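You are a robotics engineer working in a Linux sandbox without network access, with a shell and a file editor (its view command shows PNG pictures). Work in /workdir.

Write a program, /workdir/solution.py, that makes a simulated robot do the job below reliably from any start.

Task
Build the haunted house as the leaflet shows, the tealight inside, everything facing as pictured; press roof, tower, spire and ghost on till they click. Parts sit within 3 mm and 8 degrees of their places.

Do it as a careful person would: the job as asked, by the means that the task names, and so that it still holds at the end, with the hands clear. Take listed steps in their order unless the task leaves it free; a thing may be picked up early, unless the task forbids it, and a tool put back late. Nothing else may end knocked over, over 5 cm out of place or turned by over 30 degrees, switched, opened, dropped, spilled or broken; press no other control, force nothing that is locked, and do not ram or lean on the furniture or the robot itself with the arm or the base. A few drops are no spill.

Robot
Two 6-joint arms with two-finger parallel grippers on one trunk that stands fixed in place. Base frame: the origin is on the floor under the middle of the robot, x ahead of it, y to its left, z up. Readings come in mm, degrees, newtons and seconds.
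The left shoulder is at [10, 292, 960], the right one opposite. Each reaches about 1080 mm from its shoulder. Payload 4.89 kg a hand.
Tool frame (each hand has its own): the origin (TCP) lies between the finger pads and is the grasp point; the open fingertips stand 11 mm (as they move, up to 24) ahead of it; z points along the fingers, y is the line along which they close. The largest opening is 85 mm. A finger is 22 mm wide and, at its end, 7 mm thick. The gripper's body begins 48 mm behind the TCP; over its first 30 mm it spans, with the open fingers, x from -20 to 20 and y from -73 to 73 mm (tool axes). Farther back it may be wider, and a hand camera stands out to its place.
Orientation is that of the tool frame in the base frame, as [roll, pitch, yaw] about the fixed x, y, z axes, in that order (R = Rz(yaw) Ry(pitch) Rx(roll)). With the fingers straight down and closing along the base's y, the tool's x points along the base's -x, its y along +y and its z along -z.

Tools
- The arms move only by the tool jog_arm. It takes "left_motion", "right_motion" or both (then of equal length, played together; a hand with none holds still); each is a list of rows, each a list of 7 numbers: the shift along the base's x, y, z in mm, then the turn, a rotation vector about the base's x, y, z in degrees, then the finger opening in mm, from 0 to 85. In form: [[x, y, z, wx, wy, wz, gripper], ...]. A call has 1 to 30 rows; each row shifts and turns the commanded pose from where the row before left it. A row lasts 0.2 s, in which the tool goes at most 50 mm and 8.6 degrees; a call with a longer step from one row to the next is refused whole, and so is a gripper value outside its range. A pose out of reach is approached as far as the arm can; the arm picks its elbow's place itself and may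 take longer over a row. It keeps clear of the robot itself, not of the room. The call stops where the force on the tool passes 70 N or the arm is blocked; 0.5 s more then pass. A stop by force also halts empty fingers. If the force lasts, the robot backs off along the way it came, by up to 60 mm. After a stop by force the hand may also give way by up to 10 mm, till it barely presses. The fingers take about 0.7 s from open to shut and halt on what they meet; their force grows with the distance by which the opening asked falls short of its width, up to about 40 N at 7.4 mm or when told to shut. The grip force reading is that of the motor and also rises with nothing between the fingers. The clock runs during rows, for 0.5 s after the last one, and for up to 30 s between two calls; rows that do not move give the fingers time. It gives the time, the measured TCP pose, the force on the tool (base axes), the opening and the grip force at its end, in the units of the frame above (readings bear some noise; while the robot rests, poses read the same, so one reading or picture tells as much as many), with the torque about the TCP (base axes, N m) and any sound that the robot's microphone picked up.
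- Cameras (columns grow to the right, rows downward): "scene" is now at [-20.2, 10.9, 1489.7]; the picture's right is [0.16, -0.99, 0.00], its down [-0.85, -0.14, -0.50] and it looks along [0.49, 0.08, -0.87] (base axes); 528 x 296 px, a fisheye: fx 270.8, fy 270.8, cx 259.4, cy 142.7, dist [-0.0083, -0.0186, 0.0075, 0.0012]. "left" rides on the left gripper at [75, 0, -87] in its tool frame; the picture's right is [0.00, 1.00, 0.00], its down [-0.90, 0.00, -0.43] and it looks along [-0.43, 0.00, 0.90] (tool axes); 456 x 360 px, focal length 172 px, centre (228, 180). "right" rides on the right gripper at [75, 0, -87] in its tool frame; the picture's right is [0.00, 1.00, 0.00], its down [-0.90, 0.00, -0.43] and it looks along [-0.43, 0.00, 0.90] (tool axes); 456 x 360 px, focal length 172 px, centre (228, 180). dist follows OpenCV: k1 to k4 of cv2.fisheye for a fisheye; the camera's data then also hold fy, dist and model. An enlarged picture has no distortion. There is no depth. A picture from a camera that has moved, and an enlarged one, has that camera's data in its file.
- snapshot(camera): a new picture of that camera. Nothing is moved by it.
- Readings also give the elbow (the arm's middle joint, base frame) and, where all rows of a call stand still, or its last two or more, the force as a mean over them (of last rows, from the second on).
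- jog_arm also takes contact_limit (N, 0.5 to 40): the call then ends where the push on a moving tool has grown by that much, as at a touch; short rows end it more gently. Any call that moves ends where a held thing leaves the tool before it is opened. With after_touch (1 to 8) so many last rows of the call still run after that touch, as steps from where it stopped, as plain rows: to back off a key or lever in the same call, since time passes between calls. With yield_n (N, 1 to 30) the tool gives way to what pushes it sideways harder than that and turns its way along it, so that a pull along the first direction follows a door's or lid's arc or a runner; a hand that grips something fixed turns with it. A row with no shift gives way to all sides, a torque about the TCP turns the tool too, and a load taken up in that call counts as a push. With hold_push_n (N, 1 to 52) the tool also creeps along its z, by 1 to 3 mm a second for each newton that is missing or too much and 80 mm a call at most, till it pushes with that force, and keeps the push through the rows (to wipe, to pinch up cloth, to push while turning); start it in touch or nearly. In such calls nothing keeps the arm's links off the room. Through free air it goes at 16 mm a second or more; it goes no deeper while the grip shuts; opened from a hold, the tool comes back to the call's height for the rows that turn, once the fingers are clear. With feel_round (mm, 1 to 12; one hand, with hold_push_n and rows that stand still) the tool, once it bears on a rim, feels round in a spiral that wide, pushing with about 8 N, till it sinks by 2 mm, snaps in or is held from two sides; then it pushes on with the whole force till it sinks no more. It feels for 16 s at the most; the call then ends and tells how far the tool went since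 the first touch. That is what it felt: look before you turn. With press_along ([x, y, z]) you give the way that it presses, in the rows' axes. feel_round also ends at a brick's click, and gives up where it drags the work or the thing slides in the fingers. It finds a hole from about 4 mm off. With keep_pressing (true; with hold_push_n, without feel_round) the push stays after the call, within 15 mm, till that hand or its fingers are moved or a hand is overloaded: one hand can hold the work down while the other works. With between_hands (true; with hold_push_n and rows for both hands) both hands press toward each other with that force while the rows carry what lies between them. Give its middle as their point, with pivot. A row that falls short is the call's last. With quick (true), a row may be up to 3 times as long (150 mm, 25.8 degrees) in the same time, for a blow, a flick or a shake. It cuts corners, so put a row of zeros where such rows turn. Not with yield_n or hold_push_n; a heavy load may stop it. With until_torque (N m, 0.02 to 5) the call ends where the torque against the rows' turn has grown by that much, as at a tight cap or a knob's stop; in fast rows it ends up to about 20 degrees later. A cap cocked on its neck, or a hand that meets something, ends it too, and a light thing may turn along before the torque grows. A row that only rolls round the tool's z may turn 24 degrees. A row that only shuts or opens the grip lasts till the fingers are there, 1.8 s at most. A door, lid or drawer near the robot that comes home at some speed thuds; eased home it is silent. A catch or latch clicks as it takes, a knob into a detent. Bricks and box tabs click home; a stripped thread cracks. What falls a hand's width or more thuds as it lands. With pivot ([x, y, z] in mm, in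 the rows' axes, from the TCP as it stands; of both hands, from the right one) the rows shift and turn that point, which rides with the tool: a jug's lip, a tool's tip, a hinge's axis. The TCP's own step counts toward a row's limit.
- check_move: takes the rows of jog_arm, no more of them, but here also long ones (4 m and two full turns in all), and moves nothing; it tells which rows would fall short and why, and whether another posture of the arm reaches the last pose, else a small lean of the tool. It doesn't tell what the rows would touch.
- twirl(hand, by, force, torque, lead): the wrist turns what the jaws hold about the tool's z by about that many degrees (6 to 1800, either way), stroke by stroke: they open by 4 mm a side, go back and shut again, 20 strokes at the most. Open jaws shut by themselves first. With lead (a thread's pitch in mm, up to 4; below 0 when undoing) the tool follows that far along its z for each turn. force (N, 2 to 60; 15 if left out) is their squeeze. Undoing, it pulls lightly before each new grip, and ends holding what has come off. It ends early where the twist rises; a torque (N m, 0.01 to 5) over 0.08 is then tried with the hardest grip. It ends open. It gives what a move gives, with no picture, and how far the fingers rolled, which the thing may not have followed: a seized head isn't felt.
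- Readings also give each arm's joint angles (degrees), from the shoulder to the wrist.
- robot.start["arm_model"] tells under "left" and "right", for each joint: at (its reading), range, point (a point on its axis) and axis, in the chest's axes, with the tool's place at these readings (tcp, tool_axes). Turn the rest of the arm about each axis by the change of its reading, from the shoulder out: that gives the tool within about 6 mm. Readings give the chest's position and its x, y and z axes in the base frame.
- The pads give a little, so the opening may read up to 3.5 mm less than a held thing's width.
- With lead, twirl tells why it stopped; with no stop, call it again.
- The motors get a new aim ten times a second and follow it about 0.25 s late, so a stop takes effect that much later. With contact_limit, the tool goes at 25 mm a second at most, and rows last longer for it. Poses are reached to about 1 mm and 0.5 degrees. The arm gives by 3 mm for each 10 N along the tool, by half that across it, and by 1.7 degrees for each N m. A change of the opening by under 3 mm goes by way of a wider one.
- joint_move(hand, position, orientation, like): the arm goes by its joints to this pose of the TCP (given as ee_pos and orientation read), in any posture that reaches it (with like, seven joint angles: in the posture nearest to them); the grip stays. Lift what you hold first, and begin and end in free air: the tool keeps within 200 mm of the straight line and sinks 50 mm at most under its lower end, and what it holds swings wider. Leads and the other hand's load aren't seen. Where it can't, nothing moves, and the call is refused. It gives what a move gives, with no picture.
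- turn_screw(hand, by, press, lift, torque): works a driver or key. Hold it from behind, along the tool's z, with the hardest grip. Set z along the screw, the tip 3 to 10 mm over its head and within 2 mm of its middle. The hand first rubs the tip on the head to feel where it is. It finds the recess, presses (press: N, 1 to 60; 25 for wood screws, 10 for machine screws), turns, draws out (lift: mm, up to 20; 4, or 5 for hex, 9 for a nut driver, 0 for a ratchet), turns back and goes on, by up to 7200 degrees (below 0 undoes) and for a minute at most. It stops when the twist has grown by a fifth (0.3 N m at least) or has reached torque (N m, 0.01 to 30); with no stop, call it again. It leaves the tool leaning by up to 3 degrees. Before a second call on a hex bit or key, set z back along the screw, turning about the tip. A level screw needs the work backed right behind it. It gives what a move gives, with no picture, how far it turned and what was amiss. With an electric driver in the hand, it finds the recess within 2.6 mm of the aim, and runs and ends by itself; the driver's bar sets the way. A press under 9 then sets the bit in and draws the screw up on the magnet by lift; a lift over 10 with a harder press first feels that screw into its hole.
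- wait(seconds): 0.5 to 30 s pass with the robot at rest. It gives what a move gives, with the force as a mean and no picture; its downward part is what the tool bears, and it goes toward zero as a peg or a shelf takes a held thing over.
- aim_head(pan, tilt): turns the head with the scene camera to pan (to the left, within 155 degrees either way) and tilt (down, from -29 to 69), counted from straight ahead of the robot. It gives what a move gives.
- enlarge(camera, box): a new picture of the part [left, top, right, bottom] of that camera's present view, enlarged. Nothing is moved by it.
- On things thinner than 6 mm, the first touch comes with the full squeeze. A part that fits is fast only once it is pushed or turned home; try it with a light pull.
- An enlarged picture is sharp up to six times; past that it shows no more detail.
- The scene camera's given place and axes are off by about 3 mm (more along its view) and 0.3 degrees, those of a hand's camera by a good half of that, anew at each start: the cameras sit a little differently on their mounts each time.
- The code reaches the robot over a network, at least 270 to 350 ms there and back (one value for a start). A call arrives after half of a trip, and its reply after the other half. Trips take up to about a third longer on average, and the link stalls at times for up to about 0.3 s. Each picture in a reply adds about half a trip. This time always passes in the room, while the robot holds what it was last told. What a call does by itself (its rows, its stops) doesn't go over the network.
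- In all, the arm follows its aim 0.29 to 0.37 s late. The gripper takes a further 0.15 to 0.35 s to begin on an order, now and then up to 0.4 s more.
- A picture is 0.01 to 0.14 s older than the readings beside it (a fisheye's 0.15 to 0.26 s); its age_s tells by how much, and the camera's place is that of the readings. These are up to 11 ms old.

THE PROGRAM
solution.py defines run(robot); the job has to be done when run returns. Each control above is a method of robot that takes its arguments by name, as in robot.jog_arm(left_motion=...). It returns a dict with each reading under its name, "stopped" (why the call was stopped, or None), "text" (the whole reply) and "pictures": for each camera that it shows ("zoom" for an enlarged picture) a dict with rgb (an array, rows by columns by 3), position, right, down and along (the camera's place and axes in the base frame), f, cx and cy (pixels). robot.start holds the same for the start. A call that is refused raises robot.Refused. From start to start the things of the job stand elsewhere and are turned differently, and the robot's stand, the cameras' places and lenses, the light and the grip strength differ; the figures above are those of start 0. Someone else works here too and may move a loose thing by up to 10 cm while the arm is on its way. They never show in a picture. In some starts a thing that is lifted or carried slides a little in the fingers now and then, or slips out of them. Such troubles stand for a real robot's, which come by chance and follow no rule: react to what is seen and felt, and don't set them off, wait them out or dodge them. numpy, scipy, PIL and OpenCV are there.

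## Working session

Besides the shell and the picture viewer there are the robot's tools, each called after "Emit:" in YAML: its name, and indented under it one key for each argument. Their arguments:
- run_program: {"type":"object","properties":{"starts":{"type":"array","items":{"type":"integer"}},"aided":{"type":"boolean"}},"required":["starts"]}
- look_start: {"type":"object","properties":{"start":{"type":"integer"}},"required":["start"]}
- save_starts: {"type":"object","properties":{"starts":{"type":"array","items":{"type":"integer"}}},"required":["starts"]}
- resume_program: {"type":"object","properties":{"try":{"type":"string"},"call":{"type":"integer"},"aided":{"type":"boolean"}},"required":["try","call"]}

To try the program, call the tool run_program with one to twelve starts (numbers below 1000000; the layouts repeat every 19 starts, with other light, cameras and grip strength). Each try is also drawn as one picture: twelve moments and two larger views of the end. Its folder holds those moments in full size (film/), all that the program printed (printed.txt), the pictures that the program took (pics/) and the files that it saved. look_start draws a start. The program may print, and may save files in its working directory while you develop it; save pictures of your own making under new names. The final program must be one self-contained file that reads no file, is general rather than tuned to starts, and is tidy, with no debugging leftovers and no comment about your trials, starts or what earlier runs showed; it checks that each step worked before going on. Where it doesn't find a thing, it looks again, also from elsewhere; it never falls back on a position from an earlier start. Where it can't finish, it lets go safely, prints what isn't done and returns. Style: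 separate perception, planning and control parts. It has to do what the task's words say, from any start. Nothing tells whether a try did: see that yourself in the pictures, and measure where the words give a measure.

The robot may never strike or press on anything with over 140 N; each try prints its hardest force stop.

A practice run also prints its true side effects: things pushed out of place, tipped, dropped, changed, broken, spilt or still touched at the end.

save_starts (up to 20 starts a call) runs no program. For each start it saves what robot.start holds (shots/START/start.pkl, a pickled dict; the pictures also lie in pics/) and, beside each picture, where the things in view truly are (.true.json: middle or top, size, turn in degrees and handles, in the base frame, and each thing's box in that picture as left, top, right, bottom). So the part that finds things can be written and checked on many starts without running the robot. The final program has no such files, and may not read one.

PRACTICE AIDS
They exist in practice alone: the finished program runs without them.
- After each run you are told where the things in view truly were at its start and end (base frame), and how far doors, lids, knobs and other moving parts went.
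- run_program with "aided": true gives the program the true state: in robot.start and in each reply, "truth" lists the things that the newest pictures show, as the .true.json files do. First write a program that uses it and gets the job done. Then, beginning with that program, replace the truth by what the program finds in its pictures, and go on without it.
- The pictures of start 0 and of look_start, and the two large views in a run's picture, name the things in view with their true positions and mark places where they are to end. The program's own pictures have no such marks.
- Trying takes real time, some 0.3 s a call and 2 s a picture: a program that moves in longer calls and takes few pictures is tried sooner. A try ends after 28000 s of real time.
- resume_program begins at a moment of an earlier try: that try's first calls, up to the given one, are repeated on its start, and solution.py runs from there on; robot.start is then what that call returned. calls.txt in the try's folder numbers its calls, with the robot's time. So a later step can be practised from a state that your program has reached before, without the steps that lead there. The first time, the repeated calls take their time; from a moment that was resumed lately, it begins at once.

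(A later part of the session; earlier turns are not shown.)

```bash
cd /workdir && cat src/c_colour.py
```

```text
# Log red/green and log blue/green of each hue under white light, and the log brightness of the grounds.
HUES = {"mat": (0.05, -0.26), "wood": (0.26, -0.39), "blue": (-0.32, 0.15), "neutral": (0.13, -0.10),
        "purple": (0.38, 0.40), "orange": (0.62, -0.72), "yellow": (0.25, -0.85)}
GROUNDS = {"mat": 0.0, "wood": -0.1, "blue": -0.44}
COLOURS = [None, "grey", "black", "white", "purple", "orange", "yellow", "wood"]


def hues_of(image):
    """A mask for each hue, and each pixel's log brightness against the ground around it."""
    logs = np.log(image + 2)
    chroma = logs[..., [0, 2]] - logs[..., 1:2]
    table = np.array(list(HUES.values()), np.float32)
    nearest = norm(chroma[..., None, :] - table, axis=-1).argmin(-1)
    if np.mean(nearest == 0) > 0.05:
        chroma = chroma - np.clip(np.median(chroma[nearest == 0], axis=0) - table[0], -0.06, 0.06)
        nearest = norm(chroma[..., None, :] - table, axis=-1).argmin(-1)
    hues = {name: nearest == i for i, name in enumerate(HUES)}
    light = logs[..., 1] - sum(offset * hues[name] for name, offset in GROUNDS.items())
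    ground = (sum(hues[name] for name in GROUNDS) * (light > np.percentile(light, 90) - 1.0)).astype(np.float32)
    size = (image.shape[1] // 4 | 1,) * 2
    near = cv2.blur(ground, size)
    overall = (light * ground).sum() / ground.sum() if ground.any() else np.percentile(light, 80)
    return hues, logs[..., 1] - (cv2.blur((light * ground).astype(np.float32), size) + 0.02 * overall) / (near + 0.02)


class Bench:
    """The work table: the green mat on it, the room's wall beside it and the leaflet behind."""

    MAT = np.array([370.0, 460.0])
    TO_FRONT, TO_WALL, TO_LEFT = 212.0, 348.0, 400.0        # from the mat's middle
    CELL = 4.0

    def __init__(self, middle=(640.0, -280.0), height=740.0):
        self.middle, self.height = np.array(middle), height
        self.leaflet = frame(self.middle[0] + self.MAT[0] / 2 + 15, self.middle[1], height)
        self.clutter = []

    def fixtures(self):
        """The wall and the leaflet, which leans back from its foot."""
        wall = box_shape((-1500, 1500), (-self.TO_WALL - 50, -self.TO_WALL), (-100, 1500))
        leaflet = Shape().solid(np.r_[corners((0, 300), (-350, 450), (0,)), corners((170, 300), (-350, 450), (270,))])
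        return [Thing("wall", frame(*self.middle, self.height), wall), Thing("leaflet", self.leaflet, leaflet)]

    def on_mat(self, points):
        return np.all(np.abs(points[..., :2] - self.middle) < self.MAT / 2 - 3, axis=-1)

    def in_reach(self, points):
        """Which points lie in the part of the table where the kit's parts may be."""
        x, y = np.moveaxis(points[..., :2] - self.middle, -1, 0)
        before_leaflet = (points - self.leaflet[:3, 3]) @ self.leaflet[:3, 0] < 0
        return (x > -self.TO_FRONT) & (y > -self.TO_WALL - 60) & (y < self.TO_LEFT) & before_leaflet

    def plan(self, views, known=()):
        """A grid of points on the table, and for each hue where the views show it there."""
        steps = np.arange(-560, 560, self.CELL)
        grid = np.stack(np.meshgrid(self.middle[0] + steps, self.middle[1] + steps, self.height, indexing="ij"), -1)
        grid = grid[:, :, 0]
        maps, steepest = {name: np.zeros(grid.shape[:2], bool) for name in HUES}, np.zeros(grid.shape[:2])
        for view in views:
            pixels = view.pixels(grid)
            column, row = np.moveaxis(pixels.round().astype(int).clip(0, np.array(view.rgb.shape[1::-1]) - 1), -1, 0)
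            free = cv2.dilate(cover(view, view.occluders + list(known)), np.ones((9, 9))) == 0
            steep = unit(view.eye - grid)[..., 2] * view.shows(pixels) * free[row, column]
            for name, mask in hues_of(view.image)[0].items():
                maps[name] = np.where(steep > steepest, mask[row, column], maps[name])
            steepest = np.maximum(steep, steepest)
        return grid, maps

    def find_mat(self, views):
        """Sets the bench where the views show the mat; tells whether they show enough of it."""
        grid, maps = self.plan(views)
        votes = maps["mat"].astype(np.float32) - maps["wood"] - maps["blue"]
        size = tuple((self.MAT[::-1] / self.CELL).astype(int) | 1)
        share = cv2.blur(votes, size, borderType=cv2.BORDER_CONSTANT)
        if share.max() < 0.25:
            return False
        self.__init__(grid.reshape(-1, 3)[share.argmax(), :2], self.height)
        return True

    def find_leaflet(self, views):
        """Its foot is the line behind the mat where wood gives way to paper."""
        grid, maps = self.plan(views)
        votes = maps["neutral"].astype(float) - maps["wood"] - maps["mat"]
        near = np.abs(grid - self.leaflet[:3, 3]) < (150, 200, 1)
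        points, votes = grid[near.all(-1)], votes[near.all(-1)]

        def contrast(foot):
            behind = (points - foot[:3, 3]) @ foot[:3, 0]
            return votes @ (np.sign(behind) * (np.abs(behind) < 16))

        feet = [self.leaflet @ frame(x, yaw=yaw) for x in range(-12, 120, 4) for yaw in range(-12, 13, 2)]
        foot = max(feet, key=contrast)
        if contrast(foot) > 150:
            self.leaflet = foot @ frame(-3)

    def find_clutter(self, views, known):
        """The other kit's things on the blue mat, each taken to be as high as it is long."""
        grid, maps = self.plan(views, known)
        blue = cv2.morphologyEx((maps["blue"] & self.in_reach(grid)).astype(np.uint8), cv2.MORPH_OPEN, np.ones((2, 2)))
        self.clutter = []
        if blue.any():
            x, y, width, height = cv2.boundingRect(blue)
            other = np.zeros_like(blue)
            other[y + 2:y + height - 2, x + 2:x + width] = 1
            other &= np.any([mask for name, mask in maps.items() if name != "blue"], axis=0)
            count, labels = cv2.connectedComponents(cv2.morphologyEx(other, cv2.MORPH_OPEN, np.ones((3, 3))))
            for points in (grid[labels == i] for i in range(1, count)):
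                top = min(78.0, np.ptp(points, axis=0).max())
                self.clutter.append(Thing("clutter", np.eye(4), Shape().solid(np.r_[points, points + [0, 0, top]])))


def paint(canvas, view, shape, pose, shrink=1.0, corner=(0, 0)):
    for points, colour in shape.coloured(apply(inv(pose), view.eye)):
        pixels = (view.pixels(apply(pose, points)) + 0.5) * shrink - 0.5 - corner
        hull = cv2.convexHull((8 * pixels.clip(-1e4, 1e4)).astype(np.int32))
        cv2.fillConvexPoly(canvas, hull, 1 + COLOURS.index(colour), cv2.LINE_8, 3)


def cover(view, things, shrink=1.0):
    """The things as the view would show them: for each pixel 1 + the number of its colour, else 0."""
    canvas = np.zeros(np.round(np.array(view.rgb.shape[:2]) * shrink).astype(int), np.uint8)
    for thing in sorted(things, key=lambda thing: (thing.name not in ("base", "rack"), -norm(thing.middle - view.eye))):
        paint(canvas, view, thing.shape, thing.pose, shrink)
    return canvas


class Evidence:
    """How each pixel of a view speaks for (1) or against (-1) each colour, known things set aside."""

    def __init__(self, view, bench, known=(), detail=1.2):
        self.view = view
        self.shrink = min(1.0, detail / view.scale(view.at_height(np.array(view.rgb.shape[1::-1]) / 2, bench.height)))
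        hidden = cv2.dilate(cover(view, view.occluders[-1:], self.shrink), np.ones((5, 5))) > 0
        expected = cover(view, known, self.shrink)
        hues, light = hues_of(cv2.resize(view.image, hidden.shape[::-1], interpolation=cv2.INTER_AREA))
        self.pixels = (np.indices(hidden.shape)[::-1].transpose(1, 2, 0) + 0.5) / self.shrink - 0.5
        ground = view.at_height(self.pixels, bench.height)
        hidden |= ~bench.in_reach(ground)
        neutral, dark = hues["neutral"], light < -0.95
        masks = [np.ones_like(hidden), neutral & (light > -0.8) & (light < -0.1),
                 neutral & (light < -0.6) | dark & ~hues["purple"] & ~hues["blue"] & ~hues["orange"],
                 neutral & (light > -0.55), hues["purple"], hues["orange"] | hues["wood"] & bench.on_mat(ground),
                 hues["yellow"] | hues["orange"] | hues["wood"] & bench.on_mat(ground), hues["wood"]]
        explained = np.zeros_like(hidden)
        for number, mask in enumerate(masks, 1):
            explained |= mask & (cv2.dilate((expected == number).astype(np.uint8), np.ones((5, 5))) > 0)
        flat = expected == 1 + COLOURS.index("grey")
        against = np.where(explained & ~flat, -0.1, -1.0)
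        weights = [np.where(mask & ~explained, 1.0, against) * ~hidden for mask in masks]
        self.weights = np.pad(np.array([0 * against] + weights, np.float32), ((0, 0), (1, 1), (1, 1)))

    def window(self, shape, pose, border=1):
        """The shape painted on a small canvas, and the rows and columns of the weights under it."""
        pixels = self.view.pixels(apply(pose, shape.vertices())).clip(-500, 1000) * self.shrink
        low, high = pixels.min(0).astype(int) - border - 1, pixels.max(0).astype(int) + border + 2
        canvas = np.zeros((high - low)[::-1], np.uint8)
        paint(canvas, self.view, shape, pose, self.shrink, low)
        columns, rows = (np.arange(a + 1, b + 1).clip(0, size - 1)
                         for a, b, size in zip(low, high, self.weights.shape[:0:-1]))
        return canvas, rows[:, None], columns

    def score(self, shape, pose):
        return self.weights[self.window(shape, pose)].sum()

    def match(self, thing):
        """1 if the thing fills its outline and its colour ends there; 0 or less if it isn't there."""
        canvas, rows, columns = self.window(thing.shape, thing.pose, 8)
        inside = (canvas > 0).astype(np.uint8)
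        rim = cv2.dilate(inside, np.ones((13, 13))) > cv2.dilate(inside, np.ones((3, 3)))
        beyond = self.weights[1 + COLOURS.index(thing.kind.colour), rows, columns][rim] > 0
        return (self.weights[canvas, rows, columns].sum() - beyond.sum()) / inside.sum()

    def spots(self, thing, height, count=3):
        """Points at that height where the view has most of the thing's colour, with its share."""
        colour = np.maximum(self.weights[1 + COLOURS.index(thing.kind.colour), 1:-1, 1:-1], 0)
        middle = self.view.at_height(self.pixels[len(colour) // 2, colour.shape[1] // 2], height)
        radius = 0.6 * thing.radius * self.view.scale(middle) * self.shrink
        share, found = cv2.GaussianBlur(colour, (0, 0), 0.6 * radius), []
        while len(found) < count and share.max() > 0.03:
            row, column = np.unravel_index(share.argmax(), share.shape)
            found.append((share.max(), self.view.at_height(self.pixels[row, column], height)))
            cv2.circle(share, (int(column), int(row)), int(2 * radius), 0, -1)
        return found


def climb(evidences, thing, free, step):
    """Shifts and turns the thing in the free directions till its colours meet the pictures' best."""
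    def score(pose):
        return sum(evidence.score(thing.shape, pose) for evidence in evidences)

    pose, best = thing.pose, score(thing.pose)
    while step > 0.4:
        before = best
        for axis, sign in itertools.product(free, (1, -1)):
            move = np.eye(6)[axis] * sign * (step if axis < 3 else np.degrees(1.3 * step / thing.radius))
            pivot = frame(*apply(pose, thing.centre))
            moved = pivot @ twist(move) @ inv(pivot) @ pose
            if (value := score(moved)) > best:
                pose, best = moved, value
        if best == before:
            step /= 2
    return best, thing.at(pose)


def best_of(evidences, guesses, free, step, tries):
    guesses = sorted(guesses, key=lambda thing: -sum(e.score(thing.shape, thing.pose) for e in evidences))
    return max((climb(evidences, thing, free, step) for thing in guesses[:tries]), key=lambda found: found[0])[1]


def find_standing(evidences, thing, foot):
    """The thing, upright with its foot at that height, where it best meets a view; and how well."""
    found = [(-1.0, thing)]
    free = (0, 1, 5) if thing.kind.spin > 15 else (0, 1)
    yaws = np.arange(0, thing.kind.spin if thing.name != "ghost" else 1, 15)
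    for evidence in evidences:
        spots = evidence.spots(thing, foot + 0.5 * thing.centre[2])
        for _, (x, y, _) in (spot for spot in spots if spot[0] > 0.4 * spots[0][0]):
            guesses = [thing.at(frame(x, y, foot, yaw) @ frame(*-thing.centre[:2])) for yaw in yaws]
            best = best_of([evidence], guesses, free, thing.radius / 6, 1 + len(yaws) // 5)
            found.append((evidence.match(best), best))
    return max(found, key=lambda pair: pair[0])


def find_lying(evidences, thing, foot):
    """The thing in any attitude, from close views that look at it from different sides."""
    spots = [(evidence.view.eye, spot[1]) for evidence in evidences for spot in evidence.spots(thing, foot, 1)]
    if len(spots) < 2:
        return -1.0, thing
    across = [np.eye(3) - np.outer(unit(spot - eye), unit(spot - eye)) for eye, spot in spots]
    middle = np.linalg.solve(sum(across), sum(plane @ eye for plane, (eye, _) in zip(across, spots)))
    spins = np.arange(0, thing.kind.spin if thing.name != "ghost" else 1, 22.5)
    turns = [frame(yaw=yaw) @ turn(x=tilt) @ frame(yaw=spin) for tilt in np.arange(0, 181, 22.5) for spin in spins
             for yaw in np.linspace(0, 360, max(1, round(18 * np.sin(np.radians(tilt)))), endpoint=False)]
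    guesses = [thing.at(frame(*middle) @ turned @ frame(*-thing.centre)) for turned in turns]
    best = best_of(evidences, guesses, range(6), thing.radius / 8, 12)
    rolls = (twist(np.r_[thing.centre, roll]) for roll in Rotation.create_group("O").as_rotvec(degrees=True))
    best = best_of(evidences, [best.at(best.pose @ roll @ frame(*-thing.centre)) for roll in rolls], range(6), 2, 6)
    return np.mean([evidence.match(best) for evidence in evidences]), best


def find_rack(evidences, height):
    """The rack and the walls that stand in it, or None."""
    parts = [Thing("rack", np.eye(4), RACK)] + [Thing(name, pose) for name, pose in RACK_WALLS]
    whole = merged("window wall", parts, np.eye(4))
    whole.kind = whole.kind._replace(spin=360)
    match, whole = find_standing(evidences, whole, height + 3)
    return [part.at(whole.pose @ part.pose) for part in parts] if match > 0.2 else None


def measure_resting(view, thing, off=8.0):
    """The pose of a thing that may have shifted and turned on its support, and the share of edges seen."""
    pivot = frame(*thing.middle)
    turned = {"ghost": 26, "tealight": 0, "spire": 0}.get(thing.name, 100) if tilt_of(thing.pose) < 5 else 100
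    turned = min(turned, max(26 * (thing.name == "ghost"), np.degrees(0.8 * off / thing.radius)))
    pose = sweep(view, thing.shape, thing.pose, pivot, (off, off, 0, 0, 0, turned), max(0.8, off / 8))
    return fit([view], thing.shape, pose, (3, 3, 0, 0, 0, min(3, turned)), pose @ inv(thing.pose) @ pivot)


def measure_held(view, thing, pads):
    """The pose of a thing that may have slid between the pads (given as a frame), and the share of edges seen."""
    pose, share = fit([view], thing.shape, thing.pose, (0.3, 0.3, 0.3, 0.3, 0.4, 0.3), pads)
    slid = sweep(view, thing.shape, thing.pose, pads, (12, 0, 12, 0, 20, 0), 1.0)
    slid, slid_share = fit([view], thing.shape, slid, (2, 0.3, 2, 0.3, 3, 0.5), pads)
    return (slid, slid_share) if slid_share > share + 0.08 else (pose, share)


def face_votes(evidence, ghost):
    """The ghost's hem looks alike in seven turns: for each, the dark area (mm2) where its face would be."""
    black = 1 + COLOURS.index("black")
    votes = []
    for k in range(7):
        canvas, rows, columns = evidence.window(ghost.shape, ghost.pose @ frame(yaw=k * 360 / 7))
        votes.append(np.sum((canvas == black) & (evidence.weights[black, rows, columns] > 0)))
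    return np.array(votes) / (evidence.view.scale(ghost.middle) * evidence.shrink) ** 2


class Scene:
    """What is known of the things on the table."""

    def __init__(self):
        self.bench = Bench()
        self.base = self.rack = None
        self.loose = []         # parts yet to be fitted whose places are known
        self.lost = []          # parts that have to be looked for
        self.seated = []        # names and seats of the fitted parts

    def house(self):
        return [self.base] + [Thing(name, self.base.pose @ seat) for name, seat in self.seated] if self.base else []

    def things(self, without=None):
        return [thing for thing in self.house() + [self.rack] + self.loose if thing and thing is not without]

    def obstacles(self, without=None):
        return self.things(without) + self.bench.clutter + self.bench.fixtures()

    def lose(self, thing):
        if thing in self.loose:
            self.loose.remove(thing)
        if thing not in self.lost:
            self.lost.append(thing)

    def settle(self, thing, pose):
        """Notes where a part lies; one that stands nearly upright stands upright."""
        if tilt_of(pose) < 5:
            x, y, z = pose[:3, 3]
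            pose = frame(x, y, self.bench.height if abs(z - self.bench.height) < 2 else z, yaw_of(pose))
        thing.pose = pose
        if thing in self.lost:
            self.lost.remove(thing)
        if thing not in self.loose:
            self.loose.append(thing)

    def sits(self, thing, seat):
        """Whether the part is in that seat, whichever of its like sides it shows."""
        off = inv(self.base.pose @ seat) @ thing.pose
        spin = thing.kind.spin
        return norm(off[:3, 3]) < 2.5 and tilt_of(off) < 4 and (spin <= 15 or abs(wrap(yaw_of(off), spin)) < 6)
```

```bash
cd /workdir && cat src/d_plan.py dev/debug.py
```

```text
# ======================================================================================
# Planning
# ======================================================================================


class Reach:
    """Where an arm's links lie for a pose of its tool."""

    def __init__(self, start, side):
        model = start["arm_model"][side]
        joints = np.array(model["point"]) + start["chest position"]
        tcp, along = np.add(model["tcp"], start["chest position"]), np.array(model["tool_axes"][2])
        sideways = np.array(model["axis"][1])
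        self.shoulder = joints[0]
        self.upper_arm, self.forearm = (norm(np.cross(joints[b] - joints[a], sideways)) for a, b in ((1, 3), (3, 4)))
        self.offset, self.wrist_offset = ((joints[5] - joints[i]) @ sideways for i in (0, 4))
        self.hand_length = (tcp - joints[5]) @ along
        self.wrist_link = norm(tcp - self.hand_length * along - joints[5])

    def bearing(self, tool):
        """The direction of the plane in which the arm folds."""
        x, y, _ = apply(tool, [0, 0, -self.hand_length]) - self.shoulder
        return np.degrees(np.arctan2(y, x) - np.arcsin(np.clip(self.offset / np.hypot(x, y), -1, 1)))

    def split(self, tool):
        """The tool's position, its lean as a rotation vector, and its heading within the wrist's range."""
        lean = unit(np.cross([0, 0, -1], tool[:3, 2])) * tilt_of(tool @ DOWN)
        bearing = self.bearing(tool)
        return np.r_[tool[:3, 3], lean[:2], bearing + wrap(yaw_of(turn(*-lean) @ tool @ DOWN) - bearing)]

    def between(self, start, goal, fractions):
        a, b = self.split(start), self.split(goal)
        return [tool_pose(*(a + t * (b - a))) for t in fractions]

    def length(self, start, goal, shift, angle):
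        """How many steps of that shift and angle the way takes."""
        change = self.split(goal) - self.split(start)
        return max(norm(change[:3]) / shift, (norm(change[3:5]) + abs(change[5])) / angle)

    def effort(self, tool):
        """Grows as the tool leans and as the wrist turns away from the middle of its range."""
        return tilt_of(tool @ DOWN) / 10 + (abs(self.split(tool)[5] - self.bearing(tool)) / 120) ** 2

    def links(self, tool):
        """Middles and radii of balls that cover wrist and forearm; None if the pose is out of reach."""
        out, sideways, up = frame(yaw=self.bearing(tool))[:3, :3].T
        along = tool[:3, 2]
        wrist = apply(tool, [0, 0, -self.hand_length])
        link = unit(np.cross(along, sideways))
        knuckle = wrist - self.wrist_link * link
        end = knuckle - self.wrist_offset * sideways
        ahead, above = (end - self.shoulder) @ out, (end - self.shoulder) @ up
        span = np.hypot(ahead, above)
        roll = np.degrees(np.arccos(np.clip(-link @ tool[:3, 0], -1, 1)))
        if np.hypot(ahead, 0.7 * above) < 160 or span > 0.975 * (self.upper_arm + self.forearm) or roll > 165:
            return None
        rise = np.arctan2(above, ahead) + np.arccos((span ** 2 + self.upper_arm ** 2 - self.forearm ** 2)
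                                                    / (2 * span * self.upper_arm))
        elbow = self.shoulder + self.upper_arm * (np.cos(rise) * out + np.sin(rise) * up)
        middles = np.r_[np.linspace(end - 26 * sideways, knuckle + 15 * sideways, 5), np.linspace(end, elbow, 9),
                        np.linspace(knuckle - 15 * link, wrist + 15 * link, 4),
                        np.linspace(wrist - 20 * along, wrist + 90 * along, 4)]
        return middles, np.r_[np.full(5, 43), np.linspace(45, 60, 9), np.full(8, 43)]


def tool_pose(x, y, z, lean_x=0.0, lean_y=0.0, heading=0.0):
    return frame(x, y, z) @ turn(lean_x, lean_y) @ frame(yaw=heading) @ DOWN


def raised(pose, by):
    return frame(z=by) @ pose


def room_around(points, things, radii=0.0, most=40.0):
    """The least distance from balls at the points to the things, if it is under most."""
    radii = np.broadcast_to(radii, len(points))
    for thing in things:
        near = norm(points - thing.middle, axis=1) - radii < thing.radius + most
        if near.any():
            most = min(most, (thing.shape.distance(apply(inv(thing.pose), points[near])) - radii[near]).min())
    return most


Grasp = namedtuple("Grasp", "tool width opening")
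Plan = namedtuple("Plan", "grasp goal")


class Planner:
    """Chooses grasps, places, viewpoints and ways that keep hand and arm off everything else."""

    FINAL_LEAN, MOST_LEAN = 21, 66
    PITCHES = (0, 10, -10, 20, -20, 30, -30, 38, -38, 45, -45, 55, -55, 65, -65)
    PAD_SPOTS = ((0, 3), (7, 5), (-7, 5), (9, 2.5), (-9, 2.5), (10, 1.2), (-10, 1.2))   # across, and back from the tip

    def __init__(self, reach, scene):
        self.reach, self.scene = reach, scene

    def clearance(self, tool, opening, obstacles, load=np.zeros((0, 3)), floor=0.3):
        links = self.reach.links(tool)
        points = apply(tool, np.r_[hand_points(round(opening)), load])
        if links is None or points[:, 2].min() < self.scene.bench.height + floor:
            return -np.inf
        return room_around(points, obstacles, most=room_around(links[0], obstacles, links[1] + 8))

    def crowding(self, grasp, obstacles):
        """A cost for how near the hand comes to other things on its way down to a grasp."""
        least = self.clearance(grasp.tool, grasp.width, obstacles, floor=0.2)
        for height in (0, 30, 70):
            if least > 0.2:
                least = min(least, self.clearance(raised(grasp.tool, height), grasp.opening, obstacles, floor=0.2))
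        return np.inf if least <= 0.2 else 4 * max(0, 1 - least / 10) ** 2 + 4 * max(0, 3 - least)

    def grasps(self, thing, most_lean):
        """Ways to grip the thing as it lies, with a cost each, the cheapest first."""
        pose, found = thing.pose, []
        if thing.name in ("tealight", "spire", "ghost") and tilt_of(pose) > 20:
            level = pose[:3, :3].T @ np.cross(pose[:3, 2], [0, 0, 1])
            pose = pose @ frame(yaw=np.degrees(np.arctan2(level[1], level[0])))
        for number, pinch in enumerate(thing.kind.pinches):
            for sign, pitch in itertools.product((1, -1), self.PITCHES):
                across = sign * pose[:3, :3] @ pinch.axis
                along = unit(across[2] * across - [0, 0, 1])
                tool = frame(*apply(pose, pinch.centre))
                tool[:3, :3] = np.c_[np.cross(across, along), across, along]
                if abs(across[2]) > 0.9 or tilt_of((tool := tool @ turn(y=pitch)) @ DOWN) > most_lean:
                    continue
                cost = self.reach.effort(tool) + (number > 0 and "wall" in thing.name) * (1 + number / 4)
                for rank, (x, back) in enumerate(((0, pinch.depth),) + self.PAD_SPOTS):
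                    shifted = tool @ frame(-x, 0, back - fingertip(pinch.width))
                    for tight, spare in enumerate((17, 9)):
                        grasp = Grasp(shifted, pinch.width, min(OPEN, pinch.width + spare))
                        found.append((cost + 0.8 * ((rank + 1) // 2) + 2 * tight, grasp))
        return sorted(found, key=lambda pair: pair[0])

    def fits_round(self, grasp, thing):
        """Whether nothing but the pads meets the thing."""
        return all(room_around(apply(raised(grasp.tool, height), hand_points(round(opening))), [thing]) > least
                   for opening, height, least in ((grasp.width + 3, 0, 0.1), (grasp.opening, 0, 1.5),
                                                  (grasp.opening, 15, 1.5)))

    def best_plan(self, thing, grasps, goal_groups, most_lean, loaded):
        """The cheapest pair of a grasp and a goal. The goals of a group differ only in place and yaw."""
        obstacles, best, least = self.scene.obstacles(thing), None, np.inf
        for cost, grasp in grasps:
            if cost + goal_groups[0][0] >= least:
                break
            hold, at_start = inv(thing.pose) @ grasp.tool, None
            for goal_cost, goals in goal_groups:
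                tips = [[x, y * grasp.width, fingertip(grasp.width)] for x in (-11, 11) for y in (-0.5, 0.5)]
                lowest = min(apply(tool, tips)[:, 2].min() for tool in (grasp.tool, goals[0] @ hold))
                if (cost + goal_cost >= least or lowest < self.scene.bench.height + 0.2
                        or tilt_of(goals[0] @ hold @ DOWN) > most_lean):
                    continue
                if at_start is None:
                    at_start = 0 if loaded else self.crowding(grasp, obstacles)
                    if not loaded and np.isfinite(at_start) and not self.fits_round(grasp, thing):
                        at_start = np.inf
                if cost + at_start + goal_cost >= least:
                    continue
                for effort, _, goal in sorted((self.reach.effort(goal @ hold) + 0.02 * i, i, goal)
                                              for i, goal in enumerate(goals))[:40]:
                    total = cost + at_start + goal_cost + effort
                    if total < least:
                        total += self.crowding(grasp._replace(tool=goal @ hold), obstacles)
                    if total < least:
                        best, least = Plan(grasp, goal), total
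        return best

    def to_seat(self, thing, seat):
        """A plan that takes the part straight to its seat, or None."""
        goals = [self.scene.base.pose @ seat @ frame(yaw=spin) for spin in range(0, 360, thing.kind.spin)]
        grasps = [(cost, grasp) for cost, grasp in self.grasps(thing, self.MOST_LEAN)
                  if cost < 8 and tilt_of(inv(thing.pose) @ grasp.tool @ DOWN) < self.FINAL_LEAN]
        return self.best_plan(thing, grasps, [(0, goals)], self.FINAL_LEAN, False)

    def free_spots(self, thing):
        """Places on the mat with room around them, the best first."""
        bench, things = self.scene.bench, self.scene.obstacles(thing)
        spots = [np.r_[bench.middle + (x, y), bench.height + 2] for x in range(-140, 141, 35) for y in range(-140, 211, 35)]
        rooms = [min(room_around(spot[None], things, most=110), spot[0] - 340) for spot in spots]
        order = np.argsort([0.08 * norm(spot - thing.middle) - room for spot, room in zip(spots, rooms)])
        chosen = []
        for i in order:
            if rooms[i] > thing.radius + 10 and all(norm(spots[i] - other) > 60 for other in chosen):
                chosen.append(spots[i])
        return chosen[:4]

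    def to_mat(self, thing, grasp=None):
        """A plan that sets the part on a free spot, as nearly upright as a grasp (or that one) allows."""
        spots, tilt = self.free_spots(thing), tilt_of(thing.pose)
        righting = unit(np.cross(thing.pose[:3, 2], [0, 0, 1]))
        groups = []
        for rest in sorted({0, *(angle for angle in (20, 45, 90, tilt) if 5 < angle <= tilt)}) if spots else ():
            turned = turn(*righting * (tilt - rest)) @ thing.pose
            turned[:3, 3] = 0
            x, y, _ = apply(turned, thing.centre)
            lying = frame(-x, -y, self.scene.bench.height - thing.at(turned).vertices[:, 2].min()) @ turned
            groups.append((0 if rest == 0 else 8 + rest / 8,
                           [frame(*spot[:2], 0, yaw) @ lying for spot in spots for yaw in range(0, 360, 30)]))
        grasps = [(0, grasp)] if grasp else self.grasps(thing, self.MOST_LEAN)
        return self.best_plan(thing, grasps, groups, self.MOST_LEAN, bool(grasp)) if groups else None

    def hover(self, thing, grasp):
        """A pose over a grasp from which the camera sees the thing between the open fingers."""
        lowest = apply(grasp.tool, hand_points(round(OPEN)))[:, 2].min()
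        first = max(thing.vertices[:, 2].max() + 22 - lowest, 45)
        poses = [raised(grasp.tool, first + extra) for extra in range(0, 150, 15)]
        return next((pose for pose in poses if self.clearance(pose, OPEN, self.scene.obstacles()) > 6), poses[0])

    def viewpoint(self, start, point, distance, slant, avoid=(), gaze=20, headings=range(-150, 151, 30), target=None):
        """A tool pose whose camera sees the point from about slant off the vertical, not along the avoided rays.

        gaze is the angle by which the camera's ray is turned from the tool's axis towards the fingers.
        """
        ray = np.array([-np.sin(np.radians(gaze)), 0, np.cos(np.radians(gaze))])
        leans = [(0, 0)] + [tuple(lean[:2]) for size in (15, 30) for lean in ring(size, 0, 8)]
        options = []
        for lean, heading in itertools.product(leans, headings):
            turned = tool_pose(0, 0, 0, *lean, heading)
            tool = frame(*point) @ turned @ frame(*(-distance * ray - CAMERA_MOUNT[:3, 3]))
            sight = turned[:3, :3] @ ray
            alike = sum(max(0, 1 - norm(sight - other) / 0.65) for other in avoid)
            options.append((0.5 * self.reach.effort(tool) + abs(np.degrees(np.arccos(-sight[2])) - slant) / 8
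                            + 10 * alike + 0.04 * self.reach.length(start, tool, 40, 8), len(options), tool))
        obstacles = self.scene.obstacles()
        for hiding in (self.scene.things(target), []):
            for _, _, tool in sorted(options):
                eye = apply(tool, CAMERA_MOUNT[:3, 3])
                if (room_around(np.linspace(point, eye, 40)[3:], hiding) > 4
                        and self.clearance(tool, OPEN, obstacles, floor=25) > 12):
                    return tool
        return None

    def route(self, start, goal, opening, held=None):
        """Waypoints from start to goal, as low as the things between them allow; None if there is no way."""
        obstacles = self.scene.obstacles(held)
        load = apply(inv(start) @ held.pose, held.shape.skin(8.0)) if held else np.zeros((0, 3))

        def clear(a, b, margin):
            count = int(self.reach.length(a, b, 15, 6)) + 2
            fractions = sorted(np.linspace(0, 1, count), key=lambda t: abs(t - 0.5))
            return all(self.clearance(pose, opening, obstacles, load, margin) > margin
                       for pose in self.reach.between(a, b, fractions))

        bench = self.scene.bench
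        hub = tool_pose(np.clip(bench.middle[0], 560, 700), bench.middle[1] + 40, bench.height + 290)
        for margin in (12, 5, 1):
            for level in np.arange(min(start[2, 3], goal[2, 3]), max(bench.height + 330, start[2, 3] + 80), 20):
                a, b = (raised(pose, max(0, level - pose[2, 3])) for pose in (start, goal))
                if clear(a, b, margin):
                    return [a, b, goal]
            a, b = (raised(pose, max(0, hub[2, 3] - 60 - pose[2, 3])) for pose in (start, goal))
            if clear(a, hub, margin) and clear(hub, b, margin):
                return [a, hub, b, goal]
        return None


# ---- development only ----
import time as _time, traceback as _tb
_LOG = open("log.txt", "w")
def say(*a):
    print(*[np.round(x, 2).tolist() if isinstance(x, (np.ndarray, float, np.floating)) else x for x in a], file=_LOG, flush=True)
_S = {"n": 0, "t": 0, "truth": []}
def _pose(p):
    return f"[{p[0,3]:.1f} {p[1,3]:.1f} {p[2,3]:.1f} yaw {yaw_of(p):.1f} tilt {tilt_of(p):.1f}]"
def _truth(name, near=None):
    ts = [t for t in _S["truth"] if name.split()[0] in t["name"] and (name != "tower" or "spire" not in t["name"])]
    if near is not None and ts: ts = [min(ts, key=lambda t: norm(np.array(t["centre"]) - near))]
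    return [(t["centre"], t["yaw"], t["tilt"]) for t in ts]
def _draw(view, shape, pose, name):
    im = (255 * (view.rgb / 255.) ** 0.7).astype(np.uint8)
    for u in view.pixels(view.edge_points(shape, pose)[0]):
        cv2.circle(im, tuple(int(round(x)) for x in u * 8), 6, (255, 0, 0), -1, cv2.LINE_AA, 3)
    _S["n"] += 1
    cv2.imwrite(f"ov{_S['n']:03d}_{name.replace(' ', '_')}.jpg", im[..., ::-1])
    return f"ov{_S['n']:03d}"
def _wrap(owner, name, after=None, before=None):
    get = owner.get if isinstance(owner, dict) else lambda n: getattr(owner, n)
    f = get(name)
    def g(*a, **k):
        if before: before(*a, **k)
        t = _time.process_time()
        r = f(*a, **k)
        _S["dt"] = _time.process_time() - t
        if after: after(r, *a, **k)
        return r
    owner.__setitem__(name, g) if isinstance(owner, dict) else setattr(owner, name, g)
_jog = Arm.jog
def _j(self, steps, **o):
    try:
        return _jog(self, steps, **o)
    finally:
        r = self.reading; _S["t"] = r["t"]; _S["truth"] = r.get("truth", [])
        extra = [l[:150] for l in r["text"].split("\n") if not l.startswith(("left_", "right_", "t:", "chest", "head", "right joints", "left joints")) and "as much as was asked" not in l]
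        if extra or o or r["stopped"]:
            say("    jog", r["t"], o, _pose(self.pose @ DOWN), r[self.side + "_wrist_force"], self.width, "TOUCH" if r["stopped"] else "", extra)
Arm.jog = _j
_G = globals()
_wrap(Worker, "picture", lambda r, s, *a, **k: None)
_wrap(_G, "measure_resting", lambda r, v, t, *a: say("  rest", t.name, _pose(r[0]), "share", r[1], "moved", apply(r[0], t.centre) - t.middle, wrap(yaw_of(r[0]) - yaw_of(t.pose)), _draw(v, t.shape, r[0], t.name), _truth(t.name, t.middle)))
_wrap(_G, "measure_held", lambda r, v, t, p: say("  held", t.name, "share", r[1], "slid", untwist(inv(p) @ r[0] @ inv(t.pose) @ p), _draw(v, t.shape, r[0], "held_" + t.name), apply(r[0], t.centre), _truth(t.name, t.middle)))
_wrap(_G, "find_standing", lambda r, e, t, f: say("  standing", t.name, r[0], _pose(r[1].pose), f"{_S['dt']:.1f}s"))
_wrap(_G, "find_lying", lambda r, e, t, f: say("  lying", t.name, r[0], _pose(r[1].pose), r[1].middle, f"{_S['dt']:.1f}s", [_draw(x.view, t.shape, r[1].pose, "lying") for x in e], _truth(t.name, r[1].middle)))
_wrap(_G, "face_votes", lambda r, e, g: say("  face", r))
def _fit(r, views, shape, pose, spread, *a, **k):
    who = _tb.extract_stack()[-3].name
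    if who in ("calibrate", "examine", "pick", "check_seat"):
        say("  fit", who, _pose(r[0]), "share", r[1], "change", untwist(inv(pose) @ r[0]), _draw(views[0], shape, r[0], who))
_wrap(_G, "fit", _fit)
def _plan(kind):
    def f(r, s, t, *a):
        say("  plan", kind, t.name, f"{_S['dt']:.1f}s", r and ("tool", s.reach.split(r.grasp.tool).round(), r.grasp.width, r.grasp.opening, "to", s.reach.split(r.goal @ inv(t.pose) @ r.grasp.tool).round(), "tilt", round(tilt_of(r.goal))))
    return f
_wrap(Planner, "to_seat", _plan("seat")); _wrap(Planner, "to_mat", _plan("mat"))
_wrap(Planner, "route", lambda r, s, a, b, o, h=None: (r is None or _S["dt"] > 3 or h) and say("  route", f"{_S['dt']:.1f}s", r and [p[:3, 3].round().tolist() for p in r]))
_wrap(Worker, "calibrate", lambda r, s: say("calibrated", untwist(s.correction), "mat", s.scene.bench.middle, s.scene.bench.height, "leaflet", _pose(s.scene.bench.leaflet), "clutter", len(s.scene.bench.clutter)))
_wrap(Builder, "fit_part", None, lambda s, n, seat: say("=====", n, _S["t"], "calls", _S.get("calls")))
_wrap(Worker, "review", None, lambda s: say("== review", _S["t"], [t.name for t in s.scene.lost]))
_wrap(Worker, "examine", lambda r, s, t, p: say("  examined", t.name, p, t in s.scene.loose and _pose(t.pose)))
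_wrap(Builder, "release", None, lambda s: say("  release clicked", s.arm.clicked, s.held and _truth(s.held.name, s.held.middle)))
_align = Arm.align
def _al(self, goal, point, *a):
    _align(self, goal, point, *a)
    say("    aligned", point - apply(self.pose, apply(inv(goal), point)), untwist(goal @ inv(self.pose))[3:])
Arm.align = _al
_si = Setback.__init__
def _sb(self, *a):
    _si(self, *a); say("!!! SETBACK", _S["t"], *a)
Setback.__init__ = _sb
```

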